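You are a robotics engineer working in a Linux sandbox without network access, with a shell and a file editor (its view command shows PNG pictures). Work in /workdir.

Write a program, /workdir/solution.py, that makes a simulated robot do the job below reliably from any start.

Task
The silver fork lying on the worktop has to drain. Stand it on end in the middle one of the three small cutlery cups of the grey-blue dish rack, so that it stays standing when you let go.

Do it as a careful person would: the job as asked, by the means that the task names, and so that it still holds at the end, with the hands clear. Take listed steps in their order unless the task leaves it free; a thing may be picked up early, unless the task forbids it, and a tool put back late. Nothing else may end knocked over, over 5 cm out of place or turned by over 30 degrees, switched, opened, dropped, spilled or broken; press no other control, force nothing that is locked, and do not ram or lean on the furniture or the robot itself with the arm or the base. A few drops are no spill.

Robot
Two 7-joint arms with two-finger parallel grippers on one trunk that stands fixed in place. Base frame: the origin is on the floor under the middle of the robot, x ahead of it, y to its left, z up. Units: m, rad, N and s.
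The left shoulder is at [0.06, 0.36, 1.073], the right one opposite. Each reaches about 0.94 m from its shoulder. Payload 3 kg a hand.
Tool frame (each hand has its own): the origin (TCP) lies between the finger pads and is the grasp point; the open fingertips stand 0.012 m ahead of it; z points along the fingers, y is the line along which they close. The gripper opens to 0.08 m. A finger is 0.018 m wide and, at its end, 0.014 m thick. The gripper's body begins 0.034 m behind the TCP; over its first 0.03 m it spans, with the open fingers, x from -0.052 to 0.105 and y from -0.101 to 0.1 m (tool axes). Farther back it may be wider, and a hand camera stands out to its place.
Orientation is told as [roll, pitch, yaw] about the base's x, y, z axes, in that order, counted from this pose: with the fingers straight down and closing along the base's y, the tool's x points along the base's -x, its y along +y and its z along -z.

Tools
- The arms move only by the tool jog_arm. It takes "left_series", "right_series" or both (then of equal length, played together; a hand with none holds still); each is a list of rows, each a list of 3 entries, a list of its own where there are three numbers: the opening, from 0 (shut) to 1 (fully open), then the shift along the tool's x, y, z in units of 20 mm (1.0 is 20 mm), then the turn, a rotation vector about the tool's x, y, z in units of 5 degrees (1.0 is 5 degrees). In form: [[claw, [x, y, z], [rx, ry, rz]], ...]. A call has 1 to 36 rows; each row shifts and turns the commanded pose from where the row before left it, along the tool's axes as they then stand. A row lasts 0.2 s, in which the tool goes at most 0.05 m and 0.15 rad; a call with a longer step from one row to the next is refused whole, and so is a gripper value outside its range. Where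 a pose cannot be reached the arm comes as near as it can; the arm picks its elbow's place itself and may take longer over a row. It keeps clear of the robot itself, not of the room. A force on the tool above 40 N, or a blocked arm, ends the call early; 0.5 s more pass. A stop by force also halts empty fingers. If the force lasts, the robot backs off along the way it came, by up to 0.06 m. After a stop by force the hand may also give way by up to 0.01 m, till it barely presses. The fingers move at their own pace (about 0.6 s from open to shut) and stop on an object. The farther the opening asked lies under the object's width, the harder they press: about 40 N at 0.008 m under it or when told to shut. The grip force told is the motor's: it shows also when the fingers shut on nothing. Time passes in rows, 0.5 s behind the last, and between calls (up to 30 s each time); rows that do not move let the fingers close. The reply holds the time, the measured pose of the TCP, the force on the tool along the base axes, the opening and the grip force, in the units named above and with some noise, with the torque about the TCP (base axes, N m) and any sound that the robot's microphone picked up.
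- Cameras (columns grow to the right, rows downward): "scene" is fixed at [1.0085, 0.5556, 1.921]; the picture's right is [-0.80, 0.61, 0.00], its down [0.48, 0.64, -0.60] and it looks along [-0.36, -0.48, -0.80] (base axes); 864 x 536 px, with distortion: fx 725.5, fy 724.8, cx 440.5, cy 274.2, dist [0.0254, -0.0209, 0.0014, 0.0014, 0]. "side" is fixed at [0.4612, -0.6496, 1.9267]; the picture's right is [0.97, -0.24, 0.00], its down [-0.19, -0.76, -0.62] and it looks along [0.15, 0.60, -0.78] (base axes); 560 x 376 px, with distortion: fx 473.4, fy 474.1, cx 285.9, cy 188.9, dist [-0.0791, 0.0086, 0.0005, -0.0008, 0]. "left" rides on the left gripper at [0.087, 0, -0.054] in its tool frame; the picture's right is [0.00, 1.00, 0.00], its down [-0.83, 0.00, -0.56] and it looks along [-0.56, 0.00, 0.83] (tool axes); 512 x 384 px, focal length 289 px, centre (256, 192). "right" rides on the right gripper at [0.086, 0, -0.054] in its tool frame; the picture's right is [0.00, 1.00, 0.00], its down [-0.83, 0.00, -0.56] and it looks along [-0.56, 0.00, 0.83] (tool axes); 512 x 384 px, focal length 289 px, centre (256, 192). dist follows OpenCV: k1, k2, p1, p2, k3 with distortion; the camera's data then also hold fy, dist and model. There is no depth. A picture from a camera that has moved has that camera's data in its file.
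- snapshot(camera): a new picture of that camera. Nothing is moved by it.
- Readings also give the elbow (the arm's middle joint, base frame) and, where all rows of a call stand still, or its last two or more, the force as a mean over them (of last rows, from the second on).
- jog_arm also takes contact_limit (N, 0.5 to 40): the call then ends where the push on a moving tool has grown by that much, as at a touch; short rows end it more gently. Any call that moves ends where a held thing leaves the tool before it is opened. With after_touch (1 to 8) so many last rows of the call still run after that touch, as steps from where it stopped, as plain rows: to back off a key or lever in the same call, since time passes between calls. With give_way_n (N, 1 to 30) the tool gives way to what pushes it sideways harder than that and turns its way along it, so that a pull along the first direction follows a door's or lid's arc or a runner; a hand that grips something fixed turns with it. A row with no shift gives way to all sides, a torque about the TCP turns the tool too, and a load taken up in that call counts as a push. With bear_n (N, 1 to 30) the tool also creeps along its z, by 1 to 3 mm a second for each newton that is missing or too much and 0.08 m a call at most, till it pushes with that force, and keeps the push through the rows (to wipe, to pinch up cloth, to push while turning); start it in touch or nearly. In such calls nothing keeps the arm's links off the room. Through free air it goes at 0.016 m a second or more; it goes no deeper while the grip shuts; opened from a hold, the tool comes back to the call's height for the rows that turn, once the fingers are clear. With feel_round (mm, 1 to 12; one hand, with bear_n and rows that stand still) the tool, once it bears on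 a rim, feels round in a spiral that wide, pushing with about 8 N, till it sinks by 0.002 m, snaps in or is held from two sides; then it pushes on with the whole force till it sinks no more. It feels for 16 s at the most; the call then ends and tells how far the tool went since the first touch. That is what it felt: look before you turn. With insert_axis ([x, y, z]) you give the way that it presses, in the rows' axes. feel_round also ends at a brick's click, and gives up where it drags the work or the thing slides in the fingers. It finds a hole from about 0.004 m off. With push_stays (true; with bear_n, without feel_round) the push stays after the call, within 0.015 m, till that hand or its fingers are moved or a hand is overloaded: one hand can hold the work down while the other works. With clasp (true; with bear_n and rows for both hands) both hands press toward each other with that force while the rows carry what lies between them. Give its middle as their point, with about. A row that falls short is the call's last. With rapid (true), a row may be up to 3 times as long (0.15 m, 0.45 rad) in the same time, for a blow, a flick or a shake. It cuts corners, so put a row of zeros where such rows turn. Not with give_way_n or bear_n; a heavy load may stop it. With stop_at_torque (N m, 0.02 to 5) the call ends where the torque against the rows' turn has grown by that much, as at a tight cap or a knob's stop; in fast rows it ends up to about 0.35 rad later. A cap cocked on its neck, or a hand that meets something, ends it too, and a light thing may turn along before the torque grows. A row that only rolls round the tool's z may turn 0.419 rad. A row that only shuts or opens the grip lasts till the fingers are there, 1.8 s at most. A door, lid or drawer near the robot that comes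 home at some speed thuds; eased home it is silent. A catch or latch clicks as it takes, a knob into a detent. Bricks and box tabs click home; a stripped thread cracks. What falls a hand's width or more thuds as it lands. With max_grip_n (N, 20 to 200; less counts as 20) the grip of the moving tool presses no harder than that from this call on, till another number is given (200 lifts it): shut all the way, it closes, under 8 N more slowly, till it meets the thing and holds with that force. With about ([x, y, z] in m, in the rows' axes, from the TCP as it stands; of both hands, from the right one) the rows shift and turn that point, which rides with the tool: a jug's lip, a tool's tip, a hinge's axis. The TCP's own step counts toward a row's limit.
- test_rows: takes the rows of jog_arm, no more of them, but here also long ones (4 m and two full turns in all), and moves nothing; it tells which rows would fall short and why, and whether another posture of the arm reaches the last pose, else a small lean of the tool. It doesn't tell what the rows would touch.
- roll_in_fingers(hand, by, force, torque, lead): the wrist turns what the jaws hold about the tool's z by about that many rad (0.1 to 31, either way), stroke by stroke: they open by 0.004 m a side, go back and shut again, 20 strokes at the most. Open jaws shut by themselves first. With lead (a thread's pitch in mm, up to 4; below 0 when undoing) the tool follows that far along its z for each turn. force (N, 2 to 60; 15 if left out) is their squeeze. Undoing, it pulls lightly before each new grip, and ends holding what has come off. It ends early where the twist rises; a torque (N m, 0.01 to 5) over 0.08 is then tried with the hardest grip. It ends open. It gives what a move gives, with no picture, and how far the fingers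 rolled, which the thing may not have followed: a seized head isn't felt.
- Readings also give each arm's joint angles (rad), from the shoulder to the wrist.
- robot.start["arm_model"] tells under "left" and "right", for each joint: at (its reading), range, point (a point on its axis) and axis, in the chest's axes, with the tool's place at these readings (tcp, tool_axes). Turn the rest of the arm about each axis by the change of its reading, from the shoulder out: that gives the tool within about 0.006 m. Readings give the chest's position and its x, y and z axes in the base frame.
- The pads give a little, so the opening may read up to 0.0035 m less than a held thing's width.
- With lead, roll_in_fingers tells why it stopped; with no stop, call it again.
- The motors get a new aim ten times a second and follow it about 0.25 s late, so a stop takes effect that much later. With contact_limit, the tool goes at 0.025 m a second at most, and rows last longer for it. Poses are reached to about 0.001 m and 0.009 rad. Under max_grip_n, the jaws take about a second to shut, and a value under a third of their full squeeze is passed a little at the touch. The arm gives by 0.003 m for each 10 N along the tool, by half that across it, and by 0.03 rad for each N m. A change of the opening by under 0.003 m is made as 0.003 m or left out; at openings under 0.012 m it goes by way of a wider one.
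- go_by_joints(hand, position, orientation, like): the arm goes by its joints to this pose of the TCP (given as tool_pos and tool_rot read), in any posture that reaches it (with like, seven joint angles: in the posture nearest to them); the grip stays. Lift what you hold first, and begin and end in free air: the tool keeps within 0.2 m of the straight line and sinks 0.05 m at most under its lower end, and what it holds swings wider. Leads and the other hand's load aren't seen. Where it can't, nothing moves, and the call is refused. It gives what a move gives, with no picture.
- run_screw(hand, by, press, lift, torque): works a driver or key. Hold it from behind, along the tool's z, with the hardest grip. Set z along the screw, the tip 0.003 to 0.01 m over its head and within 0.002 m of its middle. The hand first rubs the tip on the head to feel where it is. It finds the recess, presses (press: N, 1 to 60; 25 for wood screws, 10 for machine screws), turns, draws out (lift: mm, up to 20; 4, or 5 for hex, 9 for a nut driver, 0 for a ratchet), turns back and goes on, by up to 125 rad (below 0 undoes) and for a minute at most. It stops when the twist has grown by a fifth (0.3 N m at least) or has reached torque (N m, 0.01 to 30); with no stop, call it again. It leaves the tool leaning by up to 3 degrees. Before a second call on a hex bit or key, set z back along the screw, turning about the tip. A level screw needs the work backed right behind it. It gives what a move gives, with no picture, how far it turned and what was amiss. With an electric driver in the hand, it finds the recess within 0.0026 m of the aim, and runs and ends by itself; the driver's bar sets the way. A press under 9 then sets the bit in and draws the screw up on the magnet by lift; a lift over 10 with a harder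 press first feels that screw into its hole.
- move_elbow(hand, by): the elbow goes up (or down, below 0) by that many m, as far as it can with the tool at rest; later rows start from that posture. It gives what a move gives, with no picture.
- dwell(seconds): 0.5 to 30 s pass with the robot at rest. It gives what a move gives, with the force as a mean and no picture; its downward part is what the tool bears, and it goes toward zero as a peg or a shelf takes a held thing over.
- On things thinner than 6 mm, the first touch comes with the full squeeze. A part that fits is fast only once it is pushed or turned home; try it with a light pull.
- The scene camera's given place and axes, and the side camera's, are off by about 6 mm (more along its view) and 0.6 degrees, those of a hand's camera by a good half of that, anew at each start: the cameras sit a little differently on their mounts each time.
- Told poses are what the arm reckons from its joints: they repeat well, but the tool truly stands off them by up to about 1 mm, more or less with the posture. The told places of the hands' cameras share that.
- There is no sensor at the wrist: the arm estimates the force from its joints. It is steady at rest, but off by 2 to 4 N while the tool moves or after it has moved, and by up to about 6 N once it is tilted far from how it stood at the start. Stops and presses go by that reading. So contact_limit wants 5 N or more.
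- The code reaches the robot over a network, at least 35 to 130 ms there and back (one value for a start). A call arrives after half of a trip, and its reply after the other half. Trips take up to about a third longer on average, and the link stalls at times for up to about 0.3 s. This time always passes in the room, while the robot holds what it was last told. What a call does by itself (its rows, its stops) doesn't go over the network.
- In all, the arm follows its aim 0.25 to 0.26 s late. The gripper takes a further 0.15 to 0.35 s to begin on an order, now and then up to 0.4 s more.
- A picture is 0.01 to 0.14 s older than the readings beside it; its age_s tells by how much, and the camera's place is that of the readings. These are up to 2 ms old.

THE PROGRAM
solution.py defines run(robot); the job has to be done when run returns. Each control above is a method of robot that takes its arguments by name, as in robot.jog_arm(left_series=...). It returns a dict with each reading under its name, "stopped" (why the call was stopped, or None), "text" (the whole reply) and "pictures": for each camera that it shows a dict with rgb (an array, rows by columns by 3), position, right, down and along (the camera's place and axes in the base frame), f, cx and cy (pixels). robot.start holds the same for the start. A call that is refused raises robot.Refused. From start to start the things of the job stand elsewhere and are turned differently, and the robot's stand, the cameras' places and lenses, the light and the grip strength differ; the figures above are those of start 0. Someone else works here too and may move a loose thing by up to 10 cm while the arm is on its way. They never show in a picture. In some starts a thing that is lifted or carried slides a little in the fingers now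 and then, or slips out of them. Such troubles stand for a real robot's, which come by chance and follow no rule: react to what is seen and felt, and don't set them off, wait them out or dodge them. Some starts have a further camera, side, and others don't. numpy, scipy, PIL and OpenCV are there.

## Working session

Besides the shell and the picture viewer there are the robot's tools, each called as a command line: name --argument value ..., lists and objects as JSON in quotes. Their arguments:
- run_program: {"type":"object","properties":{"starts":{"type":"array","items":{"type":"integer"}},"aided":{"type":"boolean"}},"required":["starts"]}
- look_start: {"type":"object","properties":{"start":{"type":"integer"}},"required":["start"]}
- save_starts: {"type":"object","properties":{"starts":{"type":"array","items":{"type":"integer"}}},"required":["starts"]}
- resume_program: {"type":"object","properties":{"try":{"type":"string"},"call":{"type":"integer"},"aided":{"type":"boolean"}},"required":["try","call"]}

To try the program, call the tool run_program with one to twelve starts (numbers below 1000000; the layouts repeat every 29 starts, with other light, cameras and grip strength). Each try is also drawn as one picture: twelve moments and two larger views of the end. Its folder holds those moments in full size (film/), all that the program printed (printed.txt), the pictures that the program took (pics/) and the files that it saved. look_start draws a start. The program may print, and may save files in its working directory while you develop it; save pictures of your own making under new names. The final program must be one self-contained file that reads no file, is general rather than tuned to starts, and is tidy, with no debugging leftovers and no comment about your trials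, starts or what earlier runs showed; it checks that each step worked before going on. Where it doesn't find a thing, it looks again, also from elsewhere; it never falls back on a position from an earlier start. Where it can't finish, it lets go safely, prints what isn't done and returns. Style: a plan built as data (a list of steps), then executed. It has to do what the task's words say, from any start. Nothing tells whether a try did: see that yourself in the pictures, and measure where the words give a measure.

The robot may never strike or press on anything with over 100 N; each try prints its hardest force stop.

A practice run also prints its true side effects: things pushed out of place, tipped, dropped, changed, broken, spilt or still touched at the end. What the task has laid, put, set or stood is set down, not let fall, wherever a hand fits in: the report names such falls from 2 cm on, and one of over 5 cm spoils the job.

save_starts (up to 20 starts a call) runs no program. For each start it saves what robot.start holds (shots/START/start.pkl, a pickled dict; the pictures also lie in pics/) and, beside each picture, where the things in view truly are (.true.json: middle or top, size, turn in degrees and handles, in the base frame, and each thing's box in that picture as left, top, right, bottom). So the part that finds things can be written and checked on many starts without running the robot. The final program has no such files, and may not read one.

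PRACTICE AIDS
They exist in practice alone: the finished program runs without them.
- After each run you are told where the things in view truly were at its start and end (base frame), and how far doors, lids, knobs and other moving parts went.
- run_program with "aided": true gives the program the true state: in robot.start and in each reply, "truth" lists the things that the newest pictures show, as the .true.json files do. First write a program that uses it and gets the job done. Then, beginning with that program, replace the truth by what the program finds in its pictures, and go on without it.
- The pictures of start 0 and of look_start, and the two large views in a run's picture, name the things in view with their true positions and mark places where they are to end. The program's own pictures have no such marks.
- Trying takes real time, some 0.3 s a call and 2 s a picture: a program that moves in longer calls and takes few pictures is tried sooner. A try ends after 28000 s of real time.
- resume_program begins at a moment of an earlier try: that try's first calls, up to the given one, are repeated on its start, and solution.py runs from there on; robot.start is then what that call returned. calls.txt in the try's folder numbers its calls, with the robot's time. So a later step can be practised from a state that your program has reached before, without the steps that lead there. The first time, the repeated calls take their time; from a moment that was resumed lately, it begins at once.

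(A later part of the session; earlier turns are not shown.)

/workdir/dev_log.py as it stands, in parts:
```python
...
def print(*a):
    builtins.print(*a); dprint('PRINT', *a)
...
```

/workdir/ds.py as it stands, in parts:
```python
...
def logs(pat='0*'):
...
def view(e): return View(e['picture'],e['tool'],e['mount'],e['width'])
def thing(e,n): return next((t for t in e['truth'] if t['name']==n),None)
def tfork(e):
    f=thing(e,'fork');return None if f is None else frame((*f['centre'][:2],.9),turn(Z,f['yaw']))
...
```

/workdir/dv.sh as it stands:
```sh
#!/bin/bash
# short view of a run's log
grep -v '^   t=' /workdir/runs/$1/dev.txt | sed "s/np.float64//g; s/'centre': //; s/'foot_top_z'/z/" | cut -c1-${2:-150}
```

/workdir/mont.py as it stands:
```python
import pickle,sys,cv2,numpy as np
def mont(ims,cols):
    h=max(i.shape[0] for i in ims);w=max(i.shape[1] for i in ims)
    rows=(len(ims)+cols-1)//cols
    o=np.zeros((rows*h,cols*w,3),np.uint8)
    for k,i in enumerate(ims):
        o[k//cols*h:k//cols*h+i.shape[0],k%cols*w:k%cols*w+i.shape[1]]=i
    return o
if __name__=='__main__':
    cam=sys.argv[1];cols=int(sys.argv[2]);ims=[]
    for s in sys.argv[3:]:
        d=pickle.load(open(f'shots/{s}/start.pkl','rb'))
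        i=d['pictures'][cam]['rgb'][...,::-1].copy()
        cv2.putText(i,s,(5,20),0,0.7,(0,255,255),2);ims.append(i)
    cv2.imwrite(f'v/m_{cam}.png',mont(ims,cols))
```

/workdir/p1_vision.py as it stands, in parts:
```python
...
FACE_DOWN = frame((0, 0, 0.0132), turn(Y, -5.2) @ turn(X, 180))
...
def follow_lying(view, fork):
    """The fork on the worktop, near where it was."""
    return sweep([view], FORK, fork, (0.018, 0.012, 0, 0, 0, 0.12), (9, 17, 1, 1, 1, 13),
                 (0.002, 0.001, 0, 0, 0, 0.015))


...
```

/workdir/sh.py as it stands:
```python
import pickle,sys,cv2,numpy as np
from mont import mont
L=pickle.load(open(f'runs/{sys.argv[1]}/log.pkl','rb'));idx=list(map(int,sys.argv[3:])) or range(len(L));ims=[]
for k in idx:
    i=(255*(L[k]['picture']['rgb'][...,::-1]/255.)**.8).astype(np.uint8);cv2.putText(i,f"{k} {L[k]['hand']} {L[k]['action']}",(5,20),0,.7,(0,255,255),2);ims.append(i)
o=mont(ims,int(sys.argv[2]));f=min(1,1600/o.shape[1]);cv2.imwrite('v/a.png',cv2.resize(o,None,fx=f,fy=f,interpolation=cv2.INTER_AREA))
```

run_program --starts '[15,1,3,5,6,10,12,14,16,17,19,24]' --aided true

```text
start 15: the program ran to its end; ended at 154 s after 91 calls; force stops 0; side effects: none; picture: runs/013_start15/film.png
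truly, at the start (base frame, m): fork middle [0.858, -0.116, 0.911], turned -171.0 degrees; second cutlery cup top [0.648, 0.226, 0.903], turned -90.0 degrees; dish rack middle [0.854, 0.231, 0.943], turned -90.0 degrees; waste knob middle [0.649, 0.551, 0.91], turned to 70.0 degrees (shut 0.0, open 70.0); spoon middle [0.67, -0.25, 0.909], turned 0.0 degrees; toaster middle [0.882, -0.295, 0.993], turned -90.0 degrees; toaster lever middle [0.882, -0.347, 1.011], slid to -0.0 (shut 0.0, open 0.056)
truly, at the end (base frame, m): fork middle [0.668, 0.228, 0.996], turned -180.0 degrees; second cutlery cup top [0.648, 0.226, 0.903], turned -90.0 degrees; dish rack middle [0.854, 0.231, 0.943], turned -90.0 degrees
truly, parts that move: waste knob turns from 0 (shut) to 70 (open) degrees: 70 at the start, 70 to 70 on the way, 70 at the end; toaster lever slides from 0 (shut) to 56 (open) mm: -0 at the start, -0 to -0 on the way, -0 at the end; right pan cupboard door turns from 0 (shut) to 88 (open) degrees: 0 at the start, 0 to 0 on the way, 0 at the end
Setback: the fork slipped out of the fingers.
The fork stands in the middle cup.

start 1: the program ran to its end; ended at 79 s after 45 calls; force stops 0; side effects: none; picture: runs/013_start1/film.png
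truly, at the start (base frame, m): fork middle [0.611, -0.04, 0.911], turned 124.0 degrees; second cutlery cup top [0.648, 0.226, 0.903], turned -90.0 degrees; spoon middle [0.67, -0.25, 0.909], turned 0.0 degrees; toaster middle [0.882, -0.295, 0.993], turned -90.0 degrees; waste knob middle [0.649, 0.551, 0.91], turned to 70.0 degrees (shut 0.0, open 70.0)
truly, at the end (base frame, m): fork middle [0.668, 0.231, 0.996], turned -175.0 degrees; second cutlery cup top [0.648, 0.226, 0.903], turned -90.0 degrees; dish rack middle [0.854, 0.231, 0.943], turned -90.0 degrees; waste knob middle [0.649, 0.551, 0.91], turned to 70.0 degrees (shut 0.0, open 70.0)
truly, parts that move: waste knob turns from 0 (shut) to 70 (open) degrees: 70 at the start, 70 to 70 on the way, 70 at the end; right pan cupboard door turns from 0 (shut) to 88 (open) degrees: 0 at the start, 0 to 0 on the way, 0 at the end
Setback: the fork is no longer where it lay.
The fork stands in the middle cup.

start 3: the program ran to its end; ended at 118 s after 65 calls; force stops 0; side effects: none; picture: runs/013_start3/film.png
truly, at the start (base frame, m): fork middle [0.661, 0.009, 0.911], turned -12.0 degrees; second cutlery cup top [0.648, 0.226, 0.903], turned -90.0 degrees; spoon middle [0.67, -0.25, 0.909], turned 0.0 degrees; toaster middle [0.882, -0.295, 0.993], turned -90.0 degrees; waste knob middle [0.649, 0.551, 0.91], turned to 70.0 degrees (shut 0.0, open 70.0)
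truly, at the end (base frame, m): fork middle [0.668, 0.23, 0.996], turned -174.0 degrees; second cutlery cup top [0.648, 0.226, 0.903], turned -90.0 degrees; dish rack middle [0.854, 0.231, 0.943], turned -90.0 degrees; waste knob middle [0.649, 0.551, 0.91], turned to 70.0 degrees (shut 0.0, open 70.0)
truly, parts that move: waste knob turns from 0 (shut) to 70 (open) degrees: 70 at the start, 70 to 70 on the way, 70 at the end; left pan cupboard door turns from 0 (shut) to 100 (open) degrees: 0 at the start, 0 to 0 on the way, 0 at the end
The fork stands in the middle cup.

start 5: the program ran to its end; ended at 124 s after 67 calls; force stops 0; side effects: none; picture: runs/013_start5/film.png
truly, at the start (base frame, m): fork middle [0.773, -0.094, 0.911], turned -67.0 degrees; second cutlery cup top [0.648, 0.176, 0.903], turned -90.0 degrees; spoon middle [0.67, -0.3, 0.909], turned 0.0 degrees; waste knob middle [0.649, 0.501, 0.91], turned to 70.0 degrees (shut 0.0, open 70.0); toaster middle [0.882, -0.345, 0.993], turned -90.0 degrees; dish rack middle [0.854, 0.181, 0.943], turned -90.0 degrees; toaster lever middle [0.882, -0.397, 1.011], slid to -0.0 (shut 0.0, open 0.056)
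truly, at the end (base frame, m): fork middle [0.668, 0.178, 0.996], turned -177.0 degrees; second cutlery cup top [0.648, 0.176, 0.903], turned -90.0 degrees; dish rack middle [0.854, 0.181, 0.943], turned -90.0 degrees
truly, parts that move: waste knob turns from 0 (shut) to 70 (open) degrees: 70 at the start, 70 to 70 on the way, 70 at the end; toaster lever slides from 0 (shut) to 56 (open) mm: -0 at the start, -0 to -0 on the way, -0 at the end; right pan cupboard door turns from 0 (shut) to 88 (open) degrees: 0 at the start, 0 to 0 on the way, 0 at the end
Setback: the fork is no longer where it lay.
The fork stands in the middle cup.

start 6: the program ran to its end; ended at 66 s after 40 calls; force stops 0; side effects: none; picture: runs/013_start6/film.png
truly, at the start (base frame, m): fork middle [0.868, -0.122, 0.911], turned -14.0 degrees; second cutlery cup top [0.748, 0.176, 0.903], turned -90.0 degrees
truly, at the end (base frame, m): fork middle [0.768, 0.18, 0.996], turned -173.0 degrees; second cutlery cup top [0.748, 0.176, 0.903], turned -90.0 degrees; dish rack middle [0.954, 0.181, 0.943], turned -90.0 degrees; waste knob middle [0.749, 0.501, 0.91], turned to 70.0 degrees (shut 0.0, open 70.0)
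truly, parts that move: waste knob turns from 0 (shut) to 70 (open) degrees: 70 at the start, 70 to 70 on the way, 70 at the end; toaster lever slides from 0 (shut) to 56 (open) mm: -0 at the start, -0 to -0 on the way, -0 at the end
The fork stands in the middle cup.

start 10: the program ran to its end; ended at 98 s after 58 calls; force stops 0; side effects: none; picture: runs/013_start10/film.png
truly, at the start (base frame, m): fork middle [0.649, -0.073, 0.911], turned -81.0 degrees; second cutlery cup top [0.648, 0.226, 0.903], turned -90.0 degrees; spoon middle [0.67, -0.25, 0.909], turned 0.0 degrees; toaster middle [0.882, -0.295, 0.993], turned -90.0 degrees; toaster lever middle [0.882, -0.347, 1.011], slid to -0.0 (shut 0.0, open 0.056); waste knob middle [0.649, 0.551, 0.91], turned to 70.0 degrees (shut 0.0, open 70.0); dish rack middle [0.854, 0.231, 0.943], turned -90.0 degrees; browning dial middle [0.882, -0.439, 0.945], turned to 60.0 degrees (shut 0.0, open 240.0)
truly, at the end (base frame, m): fork middle [0.668, 0.228, 0.996], turned -177.0 degrees; dish rack middle [0.854, 0.231, 0.943], turned -90.0 degrees; waste knob middle [0.649, 0.551, 0.91], turned to 70.0 degrees (shut 0.0, open 70.0)
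truly, parts that move: toaster lever slides from 0 (shut) to 56 (open) mm: -0 at the start, -0 to -0 on the way, -0 at the end; waste knob turns from 0 (shut) to 70 (open) degrees: 70 at the start, 70 to 70 on the way, 70 at the end; browning dial turns from 0 (shut) to 240 (open) degrees: 60 at the start, 60 to 60 on the way, 60 at the end
Setback: the fork slipped out of the fingers.
The fork stands in the middle cup.

start 12: the program ran to its end; ended at 68 s after 42 calls; force stops 0; side effects: none; picture: runs/013_start12/film.png
truly, at the start (base frame, m): fork middle [0.744, -0.168, 0.911], turned 25.0 degrees; spoon middle [0.72, -0.3, 0.909], turned 0.0 degrees; waste knob middle [0.699, 0.501, 0.91], turned to 70.0 degrees (shut 0.0, open 70.0); dish rack middle [0.904, 0.181, 0.943], turned -90.0 degrees; toaster middle [0.932, -0.345, 0.993], turned -90.0 degrees
truly, at the end (base frame, m): fork middle [0.718, 0.181, 0.996], turned -175.0 degrees; dish rack middle [0.904, 0.181, 0.943], turned -90.0 degrees
truly, parts that move: waste knob turns from 0 (shut) to 70 (open) degrees: 70 at the start, 70 to 70 on the way, 70 at the end; right pan cupboard door turns from 0 (shut) to 88 (open) degrees: 0 at the start, 0 to 0 on the way, 0 at the end
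The fork stands in the middle cup.

start 14: the program ran to its end; ended at 64 s after 38 calls; force stops 0; side effects: none; picture: runs/013_start14/film.png
truly, at the start (base frame, m): fork middle [0.588, -0.095, 0.911], turned -81.0 degrees; second cutlery cup top [0.648, 0.176, 0.903], turned -90.0 degrees; spoon middle [0.67, -0.3, 0.909], turned 0.0 degrees; toaster middle [0.882, -0.345, 0.993], turned -90.0 degrees; waste knob middle [0.649, 0.501, 0.91], turned to 70.0 degrees (shut 0.0, open 70.0)
truly, at the end (base frame, m): fork middle [0.668, 0.183, 0.996], turned -176.0 degrees; second cutlery cup top [0.648, 0.176, 0.903], turned -90.0 degrees; dish rack middle [0.854, 0.181, 0.943], turned -90.0 degrees; waste knob middle [0.649, 0.501, 0.91], turned to 70.0 degrees (shut 0.0, open 70.0)
truly, parts that move: waste knob turns from 0 (shut) to 70 (open) degrees: 70 at the start, 70 to 70 on the way, 70 at the end
The fork stands in the middle cup.

start 16: the program ran to its end; ended at 336 s after 132 calls; force stops 0; side effects: none; picture: runs/013_start16/film.png
truly, at the start (base frame, m): fork middle [0.783, -0.085, 0.911], turned -107.0 degrees; second cutlery cup top [0.698, 0.226, 0.903], turned -90.0 degrees; spoon middle [0.72, -0.25, 0.909], turned 0.0 degrees
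truly, at the end (base frame, m): fork middle [0.815, -0.05, 0.909], turned -128.0 degrees; spoon middle [0.72, -0.25, 0.909], turned 0.0 degrees; dish rack middle [0.904, 0.232, 0.943], turned -90.0 degrees; toaster middle [0.932, -0.295, 0.993], turned -90.0 degrees; toaster lever middle [0.932, -0.346, 1.011], slid to -0.0 (shut 0.0, open 0.056)
truly, parts that move: waste knob turns from 0 (shut) to 70 (open) degrees: 70 at the start, 70 to 70 on the way, 70 at the end; toaster lever slides from 0 (shut) to 56 (open) mm: -0 at the start, -0 to -0 on the way, -0 at the end
Setback: the fork is no longer where it lay.
Setback: the fingers did not close on the fork.
Setback: the fork was not found on the worktop.
Setback: the fork was not found on the worktop.
Setback: the fork was not found on the worktop.
Setback: the fork was not found on the worktop.
Setback: the fork was not found on the worktop.
Setback: the fork was not found on the worktop.
Setback: the fork was not found on the worktop.
Setback: the fork was not found on the worktop.
Setback: the fork was not found on the worktop.
Setback: the fork was not found on the worktop.
Not done: the fork does not stand in the middle cup.

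start 17: the program ran to its end; ended at 137 s after 74 calls; force stops 0; side effects: none; picture: runs/013_start17/film.png
truly, at the start (base frame, m): fork middle [0.756, -0.093, 0.911], turned -10.0 degrees; second cutlery cup top [0.748, 0.226, 0.903], turned -90.0 degrees; spoon middle [0.77, -0.25, 0.909], turned 0.0 degrees; waste knob middle [0.749, 0.551, 0.91], turned to 70.0 degrees (shut 0.0, open 70.0); toaster middle [0.982, -0.295, 0.993], turned -90.0 degrees; toaster lever middle [0.982, -0.347, 1.011], slid to -0.0 (shut 0.0, open 0.056)
truly, at the end (base frame, m): fork middle [0.768, 0.226, 0.996], turned -180.0 degrees; dish rack middle [0.954, 0.231, 0.943], turned -90.0 degrees; waste knob middle [0.749, 0.551, 0.91], turned to 70.0 degrees (shut 0.0, open 70.0)
truly, parts that move: waste knob turns from 0 (shut) to 70 (open) degrees: 70 at the start, 70 to 70 on the way, 70 at the end; toaster lever slides from 0 (shut) to 56 (open) mm: -0 at the start, -0 to -0 on the way, -0 at the end
Setback: the fork is no longer where it lay.
Setback: the fork is no longer where it lay.
The fork stands in the middle cup.

start 19: the program ran to its end; ended at 123 s after 67 calls; force stops 0; side effects: none; picture: runs/013_start19/film.png
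truly, at the start (base frame, m): fork middle [0.739, -0.271, 0.911], turned -162.0 degrees; second cutlery cup top [0.698, 0.126, 0.903], turned -90.0 degrees; tea towel middle [0.27, -0.908, 0.902], its own corners [[0.103, -0.794, 0.901], [0.105, -0.799, 0.902], [0.112, -0.798, 0.904], [0.116, -0.798, 0.906]], 26% lying open; waste knob middle [0.699, 0.451, 0.91], turned to 70.0 degrees (shut 0.0, open 70.0); dish rack middle [0.904, 0.132, 0.943], turned -90.0 degrees
truly, at the end (base frame, m): fork middle [0.718, 0.13, 0.996], turned -174.0 degrees; second cutlery cup top [0.698, 0.127, 0.903], turned -90.0 degrees; dish rack middle [0.904, 0.132, 0.943], turned -90.0 degrees; waste knob middle [0.699, 0.451, 0.91], turned to 70.0 degrees (shut 0.0, open 70.0)
truly, parts that move: waste knob turns from 0 (shut) to 70 (open) degrees: 70 at the start, 70 to 70 on the way, 70 at the end
Setback: the fork is no longer where it lay.
The fork stands in the middle cup.

start 24: the program ran to its end; ended at 128 s after 74 calls; force stops 0; side effects: none; picture: runs/013_start24/film.png
truly, at the start (base frame, m): fork middle [0.726, -0.152, 0.911], turned 177.0 degrees; second cutlery cup top [0.648, 0.176, 0.903], turned -90.0 degrees; spoon middle [0.67, -0.3, 0.909], turned 0.0 degrees; waste knob middle [0.649, 0.501, 0.91], turned to 70.0 degrees (shut 0.0, open 70.0); dish rack middle [0.854, 0.181, 0.943], turned -90.0 degrees; toaster middle [0.882, -0.345, 0.993], turned -90.0 degrees
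truly, at the end (base frame, m): fork middle [0.668, 0.18, 0.996], turned -174.0 degrees; dish rack middle [0.854, 0.181, 0.943], turned -90.0 degrees; waste knob middle [0.649, 0.501, 0.91], turned to 70.0 degrees (shut 0.0, open 70.0)
truly, parts that move: waste knob turns from 0 (shut) to 70 (open) degrees: 70 at the start, 70 to 70 on the way, 70 at the end; right pan cupboard door turns from 0 (shut) to 88 (open) degrees: 0 at the start, 0 to 0 on the way, 0 at the end
Setback: the fork is no longer where it lay.
The fork stands in the middle cup.
```

```bash
cd /workdir; cut -c1-250 runs/013_start16/dev.txt | sed "s/'centre': //; s/'foot_top_z'/z/" | head -90; python sh.py 013_start16 3 3 5 6 7 8 9 10 11 12
```

```text
STEP let_go []
STEP lift_clear []
STEP find_rack []
   t=2.5 go l [0.6067, 0.2, 1.2269] [0.0, 0.001, -0.003] q [0.22, 0.03, 0.07, 1.63, -0.0, 1.48, 0.28] dq 0.06 F [-0.3, 0.1, -1.8] w 0.0801  
   look 0 t=-1.0 left {[0.783, -0.085, 0.911], 'yaw': -107.0, 'tilt': 0, z: [0.9, 0.922]}
      M match_rack 0.83 [0.6966, 0.2263, 0.988] 0.3  
   t=5.8 go l [0.612, 0.2852, 1.2001] [-0.175, -0.183, -0.546] q [0.11, -0.07, -0.05, 1.85, 0.25, 1.29, -0.56] dq 0.01 F [-0.9, 0.5, 1.0] w 0.0801  
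   t=7.7 go l [0.6172, 0.369, 1.1718] [0.005, -0.49, -1.052] q [0.06, -0.13, -0.19, 2.04, 0.49, 1.08, -1.38] dq 0.01 F [-0.6, 0.5, -1.0] w 0.0801  
STEP find_toaster []
   t=9.2 go r [0.5924, -0.1033, 1.2135] [0.0, -0.208, 0.003] q [0.21, -0.03, 0.26, 1.79, -0.09, 1.2, 0.5] dq 0.14 F [-0.5, -0.6, -1.4] w 0.0801  
   look 1 t=-1.0 right {[0.783, -0.085, 0.911], 'yaw': -107.0, 'tilt': 0, z: [0.9, 0.922]}
      M match_toaster 0.89 [0.8501, -0.2211, 1.005] 0.8  
STEP find_cutlery []
   t=10.9 go r [0.6671, -0.0834, 1.1258] [-0.003, 0.107, -0.001] q [0.34, 0.44, 0.1, 1.31, 0.0, 1.5, 0.43] dq 0.01 F [-0.2, -0.4, 0.2] w 0.0801  
   look 2 t=-1.0 right {[0.783, -0.085, 0.911], 'yaw': -107.0, 'tilt': 0, z: [0.9, 0.922]}
      M match_fork 0.64 [0.7822, -0.0851, 0.9] -107.8  err 0.3 -0.7 -0.8
      M match_spoon 0.62 [0.7222, -0.2501, 0.9] -1.1  
STEP open_to [np.float64(0.0248)]
   t=21.7 jog r [0.6671, -0.0836, 1.1263] [-0.002, 0.105, -0.001] q [0.34, 0.43, 0.1, 1.31, 0.0, 1.49, 0.43]  F [0.1, -0.3, 0.3] w 0.0251  
STEP travel ['right', [0.8, 0.92, -0.77, 1.15, 0.87, 1.2, 1.88]]
   t=23.5 go r [0.7281, -0.0741, 1.0554] [0.005, 0.229, -0.972] q [0.53, 0.66, -0.29, 1.16, 0.4, 1.41, 1.19] dq 0.03 F [-0.5, -0.9, -0.8] w 0.0251  
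   t=25.2 go r [0.7884, -0.0659, 0.9843] [0.0, 0.265, -1.885] q [0.78, 0.9, -0.71, 1.16, 0.83, 1.18, 1.89] dq 0.05 F [-0.9, 0.6, -0.9] w 0.0251  
STEP close_in [Grip(along=-0.02, facing=-1, tilt=15, skew=0), 0.02]
   look 3 t=-1.0 right {[0.844, -0.068, 0.911], 'yaw': -104.0, 'tilt': 0, z: [0.9, 0.922]}
      M follow_lying 0.00 [0.793, -0.0802, 0.9] -112.5  err 24.2 -46.5 -8.5 share 0.93
PRINT Setback: the fork is no longer where it lay.
STEP let_go []
STEP lift_clear []
STEP find_rack []
   look 4 t=-1.0 left {[0.844, -0.068, 0.911], 'yaw': -104.0, 'tilt': 0, z: [0.9, 0.922]}
      M follow_rack 0.68 [0.6959, 0.2298, 0.988] -0.0  moved 3.5 mm 0.3 deg
STEP find_toaster []
STEP find_cutlery []
   t=28.1 go r [0.7273, -0.075, 1.0551] [0.024, 0.211, -0.962] q [0.56, 0.64, -0.3, 1.21, 0.4, 1.37, 1.18] dq 0.02 F [-0.2, 0.0, -0.7] w 0.0251  
   t=29.9 go r [0.6673, -0.0842, 1.1268] [0.002, 0.103, 0.002] q [0.39, 0.43, 0.04, 1.32, 0.03, 1.49, 0.42] dq 0.00 F [0.1, -0.2, -2.6] w 0.0251  
   look 5 t=-1.0 right {[0.844, -0.068, 0.911], 'yaw': -104.0, 'tilt': 0, z: [0.9, 0.922]}
      M match_fork 0.59 [0.8427, -0.068, 0.9] -104.9  err 0.4 -1.3 -0.9
      M match_spoon 0.64 [0.7205, -0.2502, 0.9] -1.0  
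STEP open_to [np.float64(0.0399)]
   t=41.9 jog r [0.6673, -0.0839, 1.1266] [0.004, 0.105, -0.002] q [0.39, 0.43, 0.04, 1.32, 0.03, 1.49, 0.42]  F [-0.3, 0.3, -2.5] w 0.04  
STEP travel ['right', [-0.03, 1.17, 0.88, 0.9, -0.71, 0.84, -3.34]]
   t=44.0 go r [0.7144, -0.0651, 1.0909] [-0.012, 0.002, 1.044] q [0.28, 0.56, 0.21, 1.23, -0.13, 1.35, -0.56] dq 0.02 F [-1.5, 0.2, -0.9] w 0.04  
   t=46.0 go r [0.7625, -0.0476, 1.0557] [-0.138, -0.01, 2.066] q [0.15, 0.71, 0.41, 1.16, -0.26, 1.19, -1.53] dq 0.03 F [-0.1, 1.2, -0.7] w 0.04  
   t=48.0 go r [0.8101, -0.0285, 1.0206] [-0.243, 0.208, 3.005] q [0.04, 0.89, 0.61, 1.08, -0.42, 0.99, -2.47] dq 0.05 F [-1.7, 0.3, -0.9] w 0.04  
   t=49.9 go r [0.858, -0.0104, 0.9844] [0.002, 0.523, -2.353] q [-0.02, 1.16, 0.85, 0.91, -0.68, 0.83, -3.35] dq 0.03 F [-1.1, 1.0, 0.8] w 0.04  
STEP close_in [Grip(along=-0.06, facing=-1, tilt=30, skew=-30), 0.02]
   look 6 t=-1.0 right {[0.844, -0.068, 0.911], 'yaw': -104.0, 'tilt': 0, z: [0.9, 0.922]}
      M follow_lying 0.83 [0.8438, -0.0672, 0.9] -103.9  err -0.8 -0.3 0.1 share 0.43
   t=53.2 jog r [0.8585, -0.0089, 0.9353] [0.0, 0.524, -2.337] q [-0.02, 1.22, 0.83, 0.91, -0.69, 0.76, -3.37]  F [-0.9, 1.5, -0.6] w 0.04  
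STEP close_in [Grip(along=-0.06, facing=-1, tilt=30, skew=-30), 0.006]
   look 7 t=-1.0 right {[0.844, -0.068, 0.911], 'yaw': -104.0, 'tilt': 0, z: [0.9, 0.922]}
      M follow_lying 0.83 [0.8445, -0.0674, 0.9] -103.7  err -0.7 0.3 0.3 share 0.28
   t=55.2 jog r [0.8581, -0.0081, 0.9212] [0.0, 0.524, -2.337] q [-0.01, 1.24, 0.82, 0.91, -0.7, 0.74, -3.37]  F [-0.3, 1.1, -0.3] w 0.04  
STEP feel_for_worktop []
   t=58.1 jog r [0.8582, -0.0084, 0.9153] [0.0, 0.524, -2.337] q [-0.01, 1.25, 0.82, 0.91, -0.7, 0.74, -3.37]  F [0.2, 0.6, -0.4] w 0.04 stopped in row 10 (right hand): the force on the tool changed by as much as was asked; the commanded pose now lie
   t=58.9 jog r [0.8583, -0.0083, 0.9153] [0.0, 0.524, -2.337] q [-0.01, 1.25, 0.82, 0.91, -0.7, 0.74, -3.37]  F [0.1, 0.5, -0.2] w 0.04  
STEP take_hold [Grip(along=-0.06, facing=-1, tilt=30, skew=-30)]
   look 8 t=-1.0 right {[0.844, -0.068, 0.911], 'yaw': -104.0, 'tilt': 0, z: [0.9, 0.922]}
   t=60.5 jog r [0.8591, -0.0085, 0.9248] [0.005, 0.532, -2.335] q [-0.01, 1.24, 0.82, 0.91, -0.7, 0.74, -3.37]  F [-0.7, 1.4, 12.7] w 0.0013  
PRINT Setback: the fingers did not close on the fork.
STEP let_go []
   t=62.5 jog r [0.8592, -0.0087, 0.925] [0.005, 0.532, -2.335] q [-0.02, 1.23, 0.82, 0.92, -0.7, 0.73, -3.37]  F [-0.1, 1.0, -0.2] w 0.0396  
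STEP lift_clear []
   t=63.9 jog r [0.8588, -0.0083, 0.975] [0.002, 0.524, -2.337] q [-0.01, 1.17, 0.84, 0.89, -0.67, 0.82, -3.38]  F [-0.1, 1.6, -1.4] w 0.0396  
STEP find_rack []
   look 9 t=-1.0 left {[0.815, -0.05, 0.909], 'yaw': -128.0, 'tilt': 99, z: [0.89, 0.928]}
      M follow_rack 0.69 [0.6957, 0.2299, 0.988] -0.0  moved 3.7 mm 0.3 deg
STEP find_toaster []
STEP find_cutlery []
   t=66.3 go r [0.8106, -0.0271, 1.0134] [-0.251, 0.206, 3.009] q [0.02, 0.91, 0.65, 1.08, -0.46, 0.98, -2.46] dq 0.02 F [-0.6, 1.5, -1.6] w 0.0396  
   t=68.4 go r [0.7631, -0.0454, 1.0507] [-0.147, -0.019, 2.067] q [0.12, 0.72, 0.45, 1.17, -0.29, 1.17, -1.52] dq 0.01 F [-0.9, 0.6, -0.3] w 0.0396  
   t=70.4 go r [0.7148, -0.0645, 1.0884] [-0.005, -0.011, 1.044] q [0.25, 0.56, 0.25, 1.24, -0.13, 1.34, -0.56] dq 0.01 F [0.0, 0.9, -0.7] w 0.0396  
   t=72.5 go r [0.6666, -0.0837, 1.126] [-0.003, 0.108, -0.002] q [0.32, 0.44, 0.12, 1.31, -0.01, 1.5, 0.44] dq 0.04 F [-0.7, 1.7, -0.7] w 0.0396  
   look 10 t=-1.0 right {[0.815, -0.05, 0.909], 'yaw': -128.0, 'tilt': 99, z: [0.89, 0.928]}
      M match_fork 0.33 [0.7343, -0.2499, 0.9] 1.5  err 207.2 59.4 129.5
   t=80.1 go r [0.7324, -0.2504, 1.0147] [0.003, 0.139, 0.351] q [0.17, 0.55, -0.01, 1.4, -0.02, 1.32, -0.18] dq 0.03 F [1.1, 0.9, -0.6] w 0.0396  
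   look 11 t=-1.0 right {[0.815, -0.05, 0.909], 'yaw': -128.0, 'tilt': 99, z: [0.89, 0.928]}
      M match_fork 0.35 [0.7368, -0.2501, 0.9] 0.3  err 205.8 61.6 128.3
   t=85.9 go r [0.6684, -0.1445, 1.1549] [0.0, 0.0, 0.609] q [0.31, 0.27, 0.04, 1.49, -0.01, 1.38, -0.26] dq 0.03 F [-1.5, 1.4, -1.0] w 0.0396  
   look 12 t=-1.0 right {[0.815, -0.05, 0.909], 'yaw': -128.0, 'tilt': 99, z: [0.89, 0.928]}
      M match_fork 0.27 [0.962, 0.0435, 0.9] -176.1  err -164.1 58.3 -48.1
   t=94.8 go r [0.6659, -0.0926, 1.1523] [0.023, 0.028, 0.0] q [0.4, 0.35, 0.01, 1.38, 0.03, 1.42, 0.4] dq 0.04 F [-1.3, 0.7, -1.0] w 0.0396  
   t=96.7 go r [0.6644, -0.041, 1.1494] [0.0, 0.07, -0.613] q [0.44, 0.45, 0.03, 1.24, 0.05, 1.49, 1.08] dq 0.02 F [-1.1, -0.6, -1.1] w 0.0396  
   look 13 t=-1.0 right {[0.815, -0.05, 0.909], 'yaw': -128.0, 'tilt': 99, z: [0.89, 0.928]}
      M match_fork 0.25 [0.984, 0.0641, 0.9] -4.6  err -194.0 62.9 123.4
PRINT Setback: the fork was not found on the worktop.
STEP let_go []
STEP lift_clear []
STEP find_rack []
   look 14 t=-1.0 left {[0.815, -0.05, 0.909], 'yaw': -128.0, 'tilt': 99, z: [0.89, 0.928]}
```

View /workdir/v/a.png

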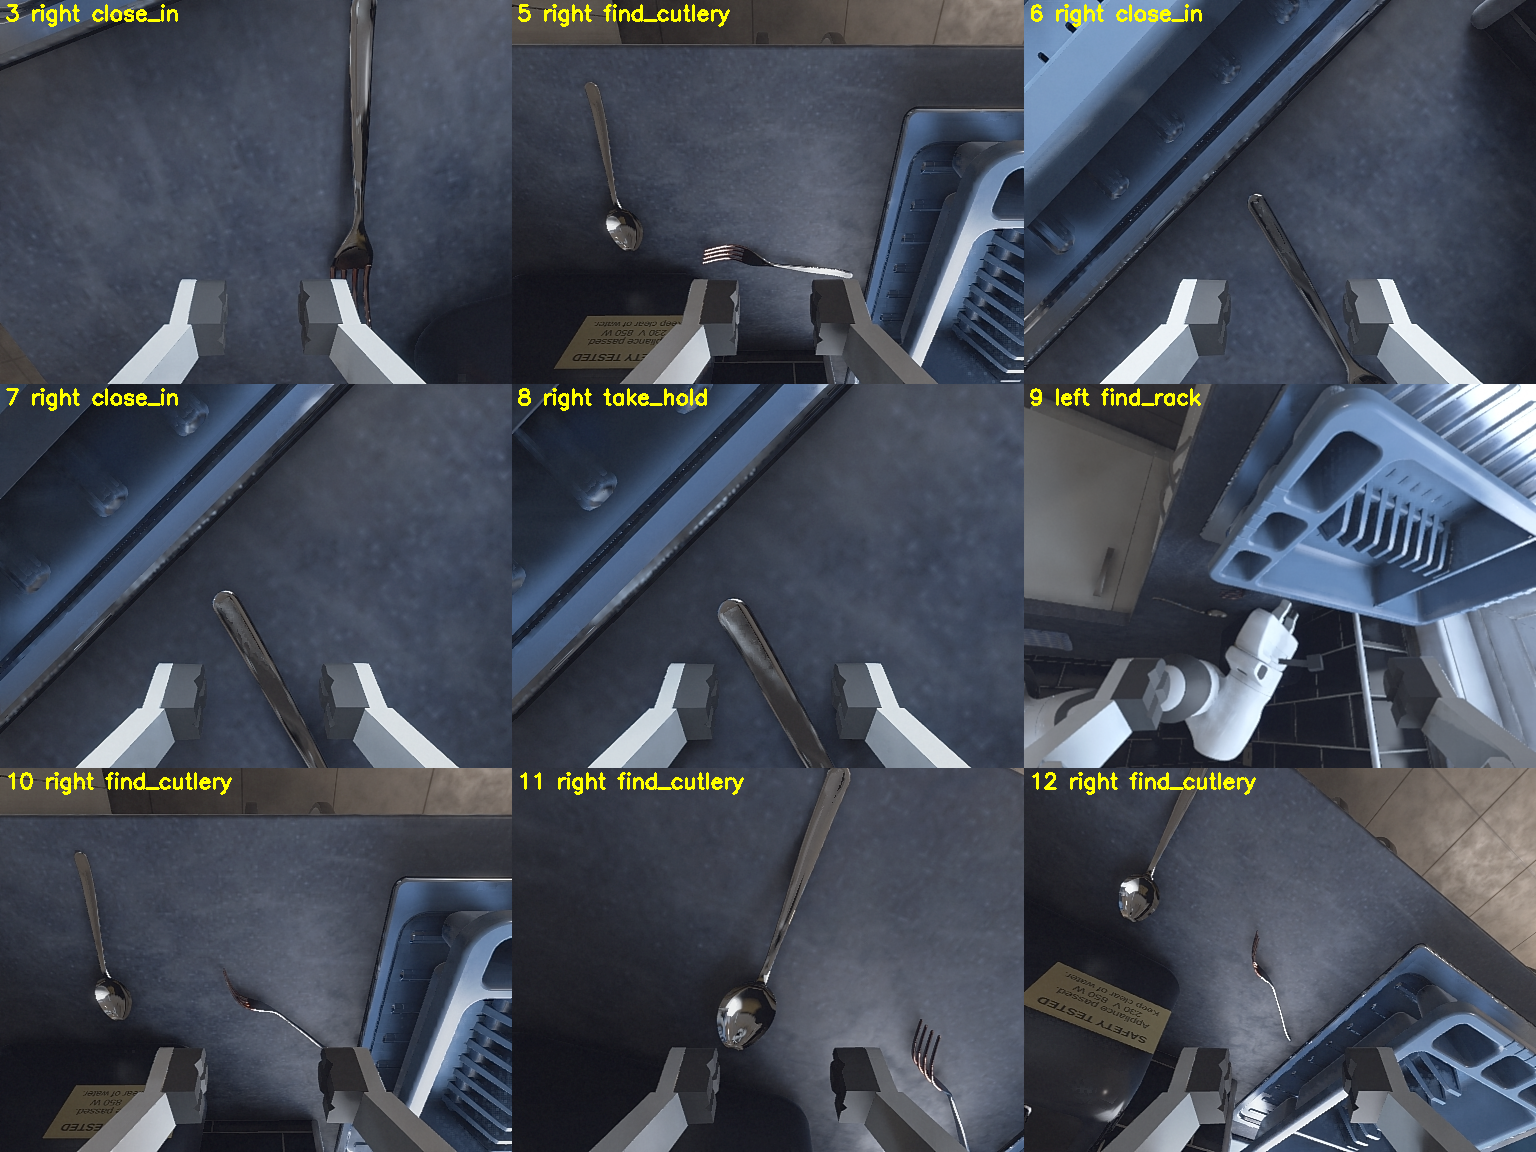

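```bash
cd /workdir && cat > ev.py <<'E'
import sys,glob,re,pickle,numpy as np
for d in sorted(glob.glob(f'runs/{sys.argv[1]}*')):
    L=open(d+'/dev.txt').read().split('\n');print('==',d[5:]);last='';tl=0;t=0;step='';pos=''
    for i,l in enumerate(L):
        m=re.match(r'   t=([\d.]+) \w+ (\w) (\[.*?\])',l)
        if m: t=float(m[1]);pos=m[3]
        if l.startswith('STEP'): step=l.split()[1]
        if l.startswith('STEP rise'): tl=t
        if l.startswith('STEP close_in') and '0.02]' in l: print('   grip',l[19:].split(')')[0],'at',last)
        if l.startswith('STEP stroke') and 'track' in prev: print('   nudge at',last)
        if l.startswith('STEP'): prev=l
        m=re.match(r"   look \d+ \S+ \w+ \{'centre': (\[.*?\]), 'yaw': (\S+), 'tilt': (\d+)",l)
        if m: last=f'{m[1]} {m[2]} tilt {m[3]}'
        if l.startswith('PRINT'): print('  ',l[6:],f'[{step}; {t-tl:.1f}s after lift; tcp {pos}]' if 'slip' in l else f'[{step}]')
    S={}
    for l in L:
        m=re.match(r'      M (\w+) (\S+)',l)
        if m: S.setdefault(m[1],[]).append(float(m[2]))
    print('     ',' | '.join(k.replace('match_','').replace('follow_','f.')+' '+' '.join('%.2f'%x for x in sorted(v)[:3]) for k,v in S.items()))
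E
python ev.py 013 | grep -v 'not found'
```

```text
== 013_start1
   grip (along=-0.03, facing=1, tilt=30, skew=0 at [0.611, -0.04, 0.911] 124.0 tilt 0
   Setback: the fork is no longer where it lay. [close_in]
   grip (along=-0.03, facing=1, tilt=30, skew=0 at [0.661, -0.101, 0.911] 126.0 tilt 0
   The fork stands in the middle cup. [check_standing]
      rack 0.74 | toaster 0.88 | fork 0.58 0.61 | spoon 0.59 0.60 | f.lying 0.21 0.82 0.84 | f.rack 0.61 0.64 | f.held 0.82 0.92 | standing 0.65
== 013_start10
   grip (along=-0.03, facing=1, tilt=30, skew=0 at [0.649, -0.073, 0.911] -81.0 tilt 0
   Setback: the fork slipped out of the fingers. [carry_to_cup; 3.8s after lift; tcp [0.6436, -0.0424, 0.95]]
   grip (along=-0.03, facing=1, tilt=25, skew=0 at [0.646, -0.065, 0.911] -81.0 tilt 0
   The fork stands in the middle cup. [check_standing]
      rack 0.77 | toaster 0.86 | fork 0.61 0.63 | spoon 0.57 0.58 | f.lying 0.85 0.85 0.85 | f.held 0.80 0.86 0.91 | f.rack 0.64 0.67 | standing 0.77
== 013_start12
   grip (along=-0.03, facing=1, tilt=30, skew=0 at [0.744, -0.168, 0.911] 25.0 tilt 0
   The fork stands in the middle cup. [check_standing]
      rack 0.74 | toaster 0.86 | fork 0.62 | spoon 0.61 | f.lying 0.83 0.85 0.86 | f.held 0.74 0.90 | f.rack 0.55 | standing 0.73
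== 013_start14
   grip (along=-0.03, facing=1, tilt=25, skew=0 at [0.588, -0.095, 0.911] -81.0 tilt 0
   The fork stands in the middle cup. [check_standing]
      rack 0.64 | toaster 0.89 | fork 0.66 | spoon 0.56 | f.lying 0.86 0.86 0.87 | f.held 0.79 0.92 | f.rack 0.55 | standing 0.58
== 013_start15
   grip (along=0.08, facing=-1, tilt=30, skew=0 at [0.858, -0.116, 0.911] -171.0 tilt 0
   Setback: the fork slipped out of the fingers. [rise; 1.4s after lift; tcp [0.7797, -0.1287, 0.9508]]
   grip (along=0.08, facing=-1, tilt=30, skew=0 at [0.856, -0.116, 0.911] -171.0 tilt 0
   grip (along=-0.03, facing=1, tilt=25, skew=0 at [0.666, -0.073, 0.911] -170.0 tilt 0
   The fork stands in the middle cup. [check_standing]
      rack 0.74 | toaster 0.87 | fork 0.42 0.46 0.67 | spoon 0.59 0.61 0.62 | f.lying 0.76 0.77 0.77 | f.rack 0.62 0.63 0.66 | f.held 0.77 0.86 0.88 | standing 0.71
== 013_start16
   grip (along=-0.02, facing=-1, tilt=15, skew=0 at [0.783, -0.085, 0.911] -107.0 tilt 0
   Setback: the fork is no longer where it lay. [close_in]
   grip (along=-0.06, facing=-1, tilt=30, skew=-30 at [0.844, -0.068, 0.911] -104.0 tilt 0
   Setback: the fingers did not close on the fork. [take_hold]
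   Not done: the fork does not stand in the middle cup. [find_cutlery]
      rack 0.83 | toaster 0.89 | fork 0.25 0.25 0.25 | spoon 0.62 0.64 | f.lying 0.00 0.83 0.83 | f.rack 0.68 0.68 0.68
== 013_start17
   grip (along=0.055, facing=1, tilt=15, skew=0 at [0.756, -0.093, 0.911] -10.0 tilt 0
   Setback: the fork is no longer where it lay. [take_hold]
   grip (along=0.055, facing=1, tilt=15, skew=0 at [0.756, -0.093, 0.911] -10.0 tilt 0
   Setback: the fork is no longer where it lay. [take_hold]
   grip (along=-0.03, facing=1, tilt=30, skew=0 at [0.756, -0.093, 0.911] -10.0 tilt 0
   The fork stands in the middle cup. [check_standing]
      rack 0.83 | toaster 0.87 | fork 0.54 0.57 0.57 | spoon 0.59 0.60 0.61 | f.lying 0.44 0.46 0.53 | f.rack 0.60 0.63 0.64 | f.held 0.75 0.89 | standing 0.67
== 013_start19
   grip (along=-0.02, facing=1, tilt=0, skew=0 at [0.739, -0.271, 0.911] -162.0 tilt 0
   Setback: the fork is no longer where it lay. [close_in]
   grip (along=-0.02, facing=-1, tilt=15, skew=0 at [0.75, -0.21, 0.911] -161.0 tilt 0
   grip (along=-0.03, facing=1, tilt=30, skew=0 at [0.716, -0.171, 0.911] 118.0 tilt 0
   The fork stands in the middle cup. [check_standing]
      rack 0.76 | toaster 0.85 | fork 0.59 0.61 0.63 | spoon 0.55 0.55 0.57 | f.lying 0.00 0.78 0.81 | f.rack 0.59 0.61 0.62 | f.held 0.75 0.82 0.88 | standing 0.75
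== 013_start24
   grip (along=-0.02, facing=-1, tilt=15, skew=0 at [0.726, -0.152, 0.911] 177.0 tilt 0
   Setback: the fork is no longer where it lay. [close_in]
   grip (along=-0.02, facing=1, tilt=0, skew=0 at [0.682, -0.221, 0.911] 177.0 tilt 0
   grip (along=-0.03, facing=1, tilt=30, skew=0 at [0.666, -0.122, 0.911] 177.0 tilt 0
   The fork stands in the middle cup. [check_standing]
      rack 0.78 | toaster 0.91 | fork 0.57 0.57 0.66 | spoon 0.56 0.56 0.57 | f.lying 0.02 0.71 0.76 | f.rack 0.68 0.71 0.71 | f.held 0.79 0.83 0.92 | standing 0.77
== 013_start3
   grip (along=-0.087, facing=1, tilt=30, skew=0 at [0.661, 0.009, 0.911] -12.0 tilt 0
   grip (along=-0.03, facing=1, tilt=30, skew=0 at [0.67, -0.072, 0.911] -12.0 tilt 0
   The fork stands in the middle cup. [check_standing]
      rack 0.71 | toaster 0.79 | fork 0.33 0.35 0.45 | spoon 0.44 0.45 | f.lying 0.62 0.68 0.70 | f.held 0.72 0.76 0.80 | f.rack 0.57 0.59 | standing 0.70
== 013_start5
   grip (along=-0.02, facing=1, tilt=15, skew=0 at [0.773, -0.094, 0.911] -67.0 tilt 0
   grip (along=-0.03, facing=1, tilt=30, skew=0 at [0.667, -0.123, 0.911] -67.0 tilt 0
   Setback: the fork is no longer where it lay. [close_in]
   grip (along=-0.03, facing=1, tilt=30, skew=0 at [0.597, -0.177, 0.911] -75.0 tilt 0
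   The fork stands in the middle cup. [check_standing]
      rack 0.70 | toaster 0.89 | fork 0.47 0.65 0.68 | spoon 0.59 0.60 0.61 | f.lying 0.01 0.84 0.85 | f.held 0.83 0.91 0.94 | f.rack 0.59 0.61 0.62 | standing 0.64
== 013_start6
   grip (along=-0.03, facing=1, tilt=30, skew=0 at [0.868, -0.122, 0.911] -14.0 tilt 0
   The fork stands in the middle cup. [check_standing]
      rack 0.85 | toaster 0.91 | fork 0.52 | spoon 0.67 | f.lying 0.84 0.85 0.86 | f.held 0.87 0.92 | f.rack 0.64 | standing 0.78
```

```bash
cd /workdir && ./dv.sh 013_start17 | grep -v STEP | head -30; cat > t18.py <<'E'
from ds import *
from multiprocessing import Pool
cv2.setNumThreads(1)
def work(a):
    n,k,e=a;v=view(e);F=tfork(e)
    if e['action']=='close_in': v.least=.3
    up=follow_lying(v,F);dn=follow_lying(v,F@FACE_DOWN)
    r=np.linalg.inv(F)@np.r_[v.eye,1]
    return (e['action'],np.degrees(np.arctan2(abs(r[1]),r[2])),up.score,dn.score,n,k,np.linalg.norm(r[:3]))
A=[]
for n,L in logs():
    for k,e in enumerate(L):
        f=thing(e,'fork')
        if f and f['tilt']==0 and (e['action'] in('survey','find_cutlery','find_toaster') or e['action']=='close_in' and L[k-1]['action']!='close_in') and not('012_start15'==n and k>10): A.append((n,k,e))
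with Pool(2) as p: R=p.map(work,A)
pickle.dump(R,open('v/ud.pkl','wb'))
import collections
for act in ('far','close_in'):
    S=[r for r in R if (r[0]=='close_in')==(act=='close_in') and r[2]>.4]
    for lo in range(0,50,5):
        d=np.array([r[2]-r[3] for r in S if lo<=r[1]<lo+5])
        if len(d): print(act,lo,len(d),'min %.2f mean %.2f'%(d.min(),d.mean()))
E
python t18.py
```

```text
   look 0 t=-1.0 left {[0.756, -0.093, 0.911], 'yaw': -10.0, 'tilt': 0, z: [0.9, 0.922]}
      M match_rack 0.83 [0.7501, 0.226, 0.988] 0.0  
   look 1 t=-1.0 right {[0.756, -0.093, 0.911], 'yaw': -10.0, 'tilt': 0, z: [0.9, 0.922]}
      M match_toaster 0.87 [0.9027, -0.2214, 1.005] 2.0  
   look 2 t=-1.0 right {[0.756, -0.093, 0.911], 'yaw': -10.0, 'tilt': 0, z: [0.9, 0.922]}
      M match_fork 0.57 [0.7533, -0.0936, 0.9137] -10.2 DOWN err -2.6 -1.0 -0.2
      M match_spoon 0.60 [0.773, -0.2507, 0.9] -0.9  
   look 3 t=-1.0 right {[0.756, -0.093, 0.911], 'yaw': -10.0, 'tilt': 0, z: [0.9, 0.922]}
      M follow_lying 0.68 [0.7508, -0.0914, 0.9134] -10.9 DOWN err -5.4 0.7 -0.9 share 0.88
   look 4 t=-1.0 right {[0.756, -0.093, 0.911], 'yaw': -10.0, 'tilt': 0, z: [0.9, 0.922]}
      M follow_lying 0.54 [0.7506, -0.0928, 0.9134] -10.2 DOWN err -5.4 -0.7 -0.2 share 0.69
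   look 5 t=-1.0 right {[0.756, -0.093, 0.911], 'yaw': -10.0, 'tilt': 0, z: [0.9, 0.922]}
      M follow_lying 0.46 [0.738, -0.0922, 0.9123] -8.9 DOWN err -17.8 -2.4 1.1 share 0.57
PRINT Setback: the fork is no longer where it lay.
   look 6 t=-1.0 left {[0.756, -0.093, 0.911], 'yaw': -10.0, 'tilt': 0, z: [0.9, 0.922]}
      M follow_rack 0.63 [0.748, 0.2283, 0.988] -0.2  moved 3.2 mm 0.2 deg
   look 7 t=-1.0 right {[0.756, -0.093, 0.911], 'yaw': -10.0, 'tilt': 0, z: [0.9, 0.922]}
      M match_fork 0.57 [0.7529, -0.0934, 0.9138] -10.3 DOWN err -3.0 -0.9 -0.3
      M match_spoon 0.61 [0.7713, -0.2506, 0.9] -0.8  
   look 8 t=-1.0 right {[0.756, -0.093, 0.911], 'yaw': -10.0, 'tilt': 0, z: [0.9, 0.922]}
      M follow_lying 0.66 [0.7506, -0.0914, 0.9136] -10.8 DOWN err -5.6 0.6 -0.8 share 0.89
   look 9 t=-1.0 right {[0.756, -0.093, 0.911], 'yaw': -10.0, 'tilt': 0, z: [0.9, 0.922]}
      M follow_lying 0.53 [0.7501, -0.0926, 0.9136] -10.1 DOWN err -5.9 -0.6 -0.1 share 0.68
   look 10 t=-1.0 right {[0.756, -0.093, 0.911], 'yaw': -10.0, 'tilt': 0, z: [0.9, 0.922]}
      M follow_lying 0.44 [0.7373, -0.0909, 0.9124] -9.9 DOWN err -18.8 -1.1 0.1 share 0.57
PRINT Setback: the fork is no longer where it lay.
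   look 11 t=-1.0 left {[0.756, -0.093, 0.911], 'yaw': -10.0, 'tilt': 0, z: [0.9, 0.922]}
      M follow_rack 0.64 [0.748, 0.2286, 0.988] -0.1  moved 3.4 mm 0.1 deg
   look 12 t=-1.0 right {[0.756, -0.093, 0.911], 'yaw': -10.0, 'tilt': 0, z: [0.9, 0.922]}
      M match_fork 0.54 [0.7521, -0.0933, 0.9] -10.2  err -3.8 -1.0 -0.2
far 0 10 min -0.03 mean 0.06
far 5 13 min -0.01 mean 0.08
far 10 12 min 0.06 mean 0.14
far 15 25 min 0.08 mean 0.19
far 20 30 min 0.11 mean 0.23
far 25 15 min 0.13 mean 0.21
far 30 10 min 0.17 mean 0.22
far 35 5 min 0.11 mean 0.23
far 40 2 min 0.20 mean 0.25
close_in 0 52 min -0.02 mean 0.05
close_in 5 2 min 0.00 mean 0.02
close_in 15 3 min 0.31 mean 0.36
```

```bash
cd /workdir && ./dv.sh 013_start3 | grep -v STEP | head -24; python sh.py 013_start3 3 1 2 3 4 5 6
```

```text
   look 0 t=-1.0 left {[0.661, 0.009, 0.911], 'yaw': -12.0, 'tilt': 0, z: [0.9, 0.922]}
      M match_rack 0.71 [0.6488, 0.228, 0.988] 0.1  
   look 1 t=-1.0 right {[0.661, 0.009, 0.911], 'yaw': -12.0, 'tilt': 0, z: [0.9, 0.922]}
      M match_toaster 0.79 [0.7971, -0.2207, 1.005] -0.8  
   look 2 t=-1.0 right {[0.661, 0.009, 0.911], 'yaw': -12.0, 'tilt': 0, z: [0.9, 0.922]}
      M match_fork 0.35 [0.6584, 0.0096, 0.9] -11.6  err -2.6 0.0 0.4
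   look 3 t=-1.0 right {[0.661, 0.009, 0.911], 'yaw': -12.0, 'tilt': 0, z: [0.9, 0.922]}
      M match_fork 0.46 [0.6585, 0.0097, 0.9] -12.2  err -2.6 0.1 -0.2
      M match_spoon 0.44 [0.6698, -0.2494, 0.9] -1.2  
   look 4 t=-1.0 right {[0.661, 0.009, 0.911], 'yaw': -12.0, 'tilt': 0, z: [0.9, 0.922]}
      M follow_lying 0.62 [0.6637, 0.0073, 0.9] -12.1  err 3.0 -1.1 -0.1 share 0.57
   look 5 t=-1.0 right {[0.661, 0.009, 0.911], 'yaw': -12.0, 'tilt': 0, z: [0.9, 0.922]}
      M follow_lying 0.71 [0.6606, 0.0081, 0.9] -11.8  err -0.2 -0.9 0.2 share 0.42
   look 6 t=-1.0 right {[0.661, 0.009, 0.911], 'yaw': -12.0, 'tilt': 0, z: [0.9, 0.922]}
      M follow_lying 0.68 [0.6625, 0.0079, 0.9] -12.1  err 1.7 -0.8 -0.1 share 0.37
   look 7 t=-1.0 right {[0.661, 0.008, 0.946], 'yaw': -11.0, 'tilt': 0, z: [0.935, 0.957]}
      M follow_held 0.76 [0.6825, 0.0019, 0.907] -12.4  moved 34.9 mm 16.4 deg share 0.34
   look 8 t=-1.0 left {[0.67, -0.072, 0.911], 'yaw': -12.0, 'tilt': 0, z: [0.9, 0.922]}
      M follow_rack 0.59 [0.6484, 0.2287, 0.988] 0.2  moved 0.8 mm 0.0 deg
   look 9 t=-1.0 right {[0.67, -0.072, 0.911], 'yaw': -12.0, 'tilt': 0, z: [0.9, 0.922]}
      M match_fork 0.33 [0.6676, -0.0711, 0.9] -12.1  err -2.5 0.4 -0.1
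   look 10 t=-1.0 right {[0.67, -0.072, 0.911], 'yaw': -12.0, 'tilt': 0, z: [0.9, 0.922]}
      M match_fork 0.45 [0.668, -0.0716, 0.9] -12.1  err -2.0 -0.1 -0.1
      M match_spoon 0.45 [0.6701, -0.2487, 0.9] -1.0  
```

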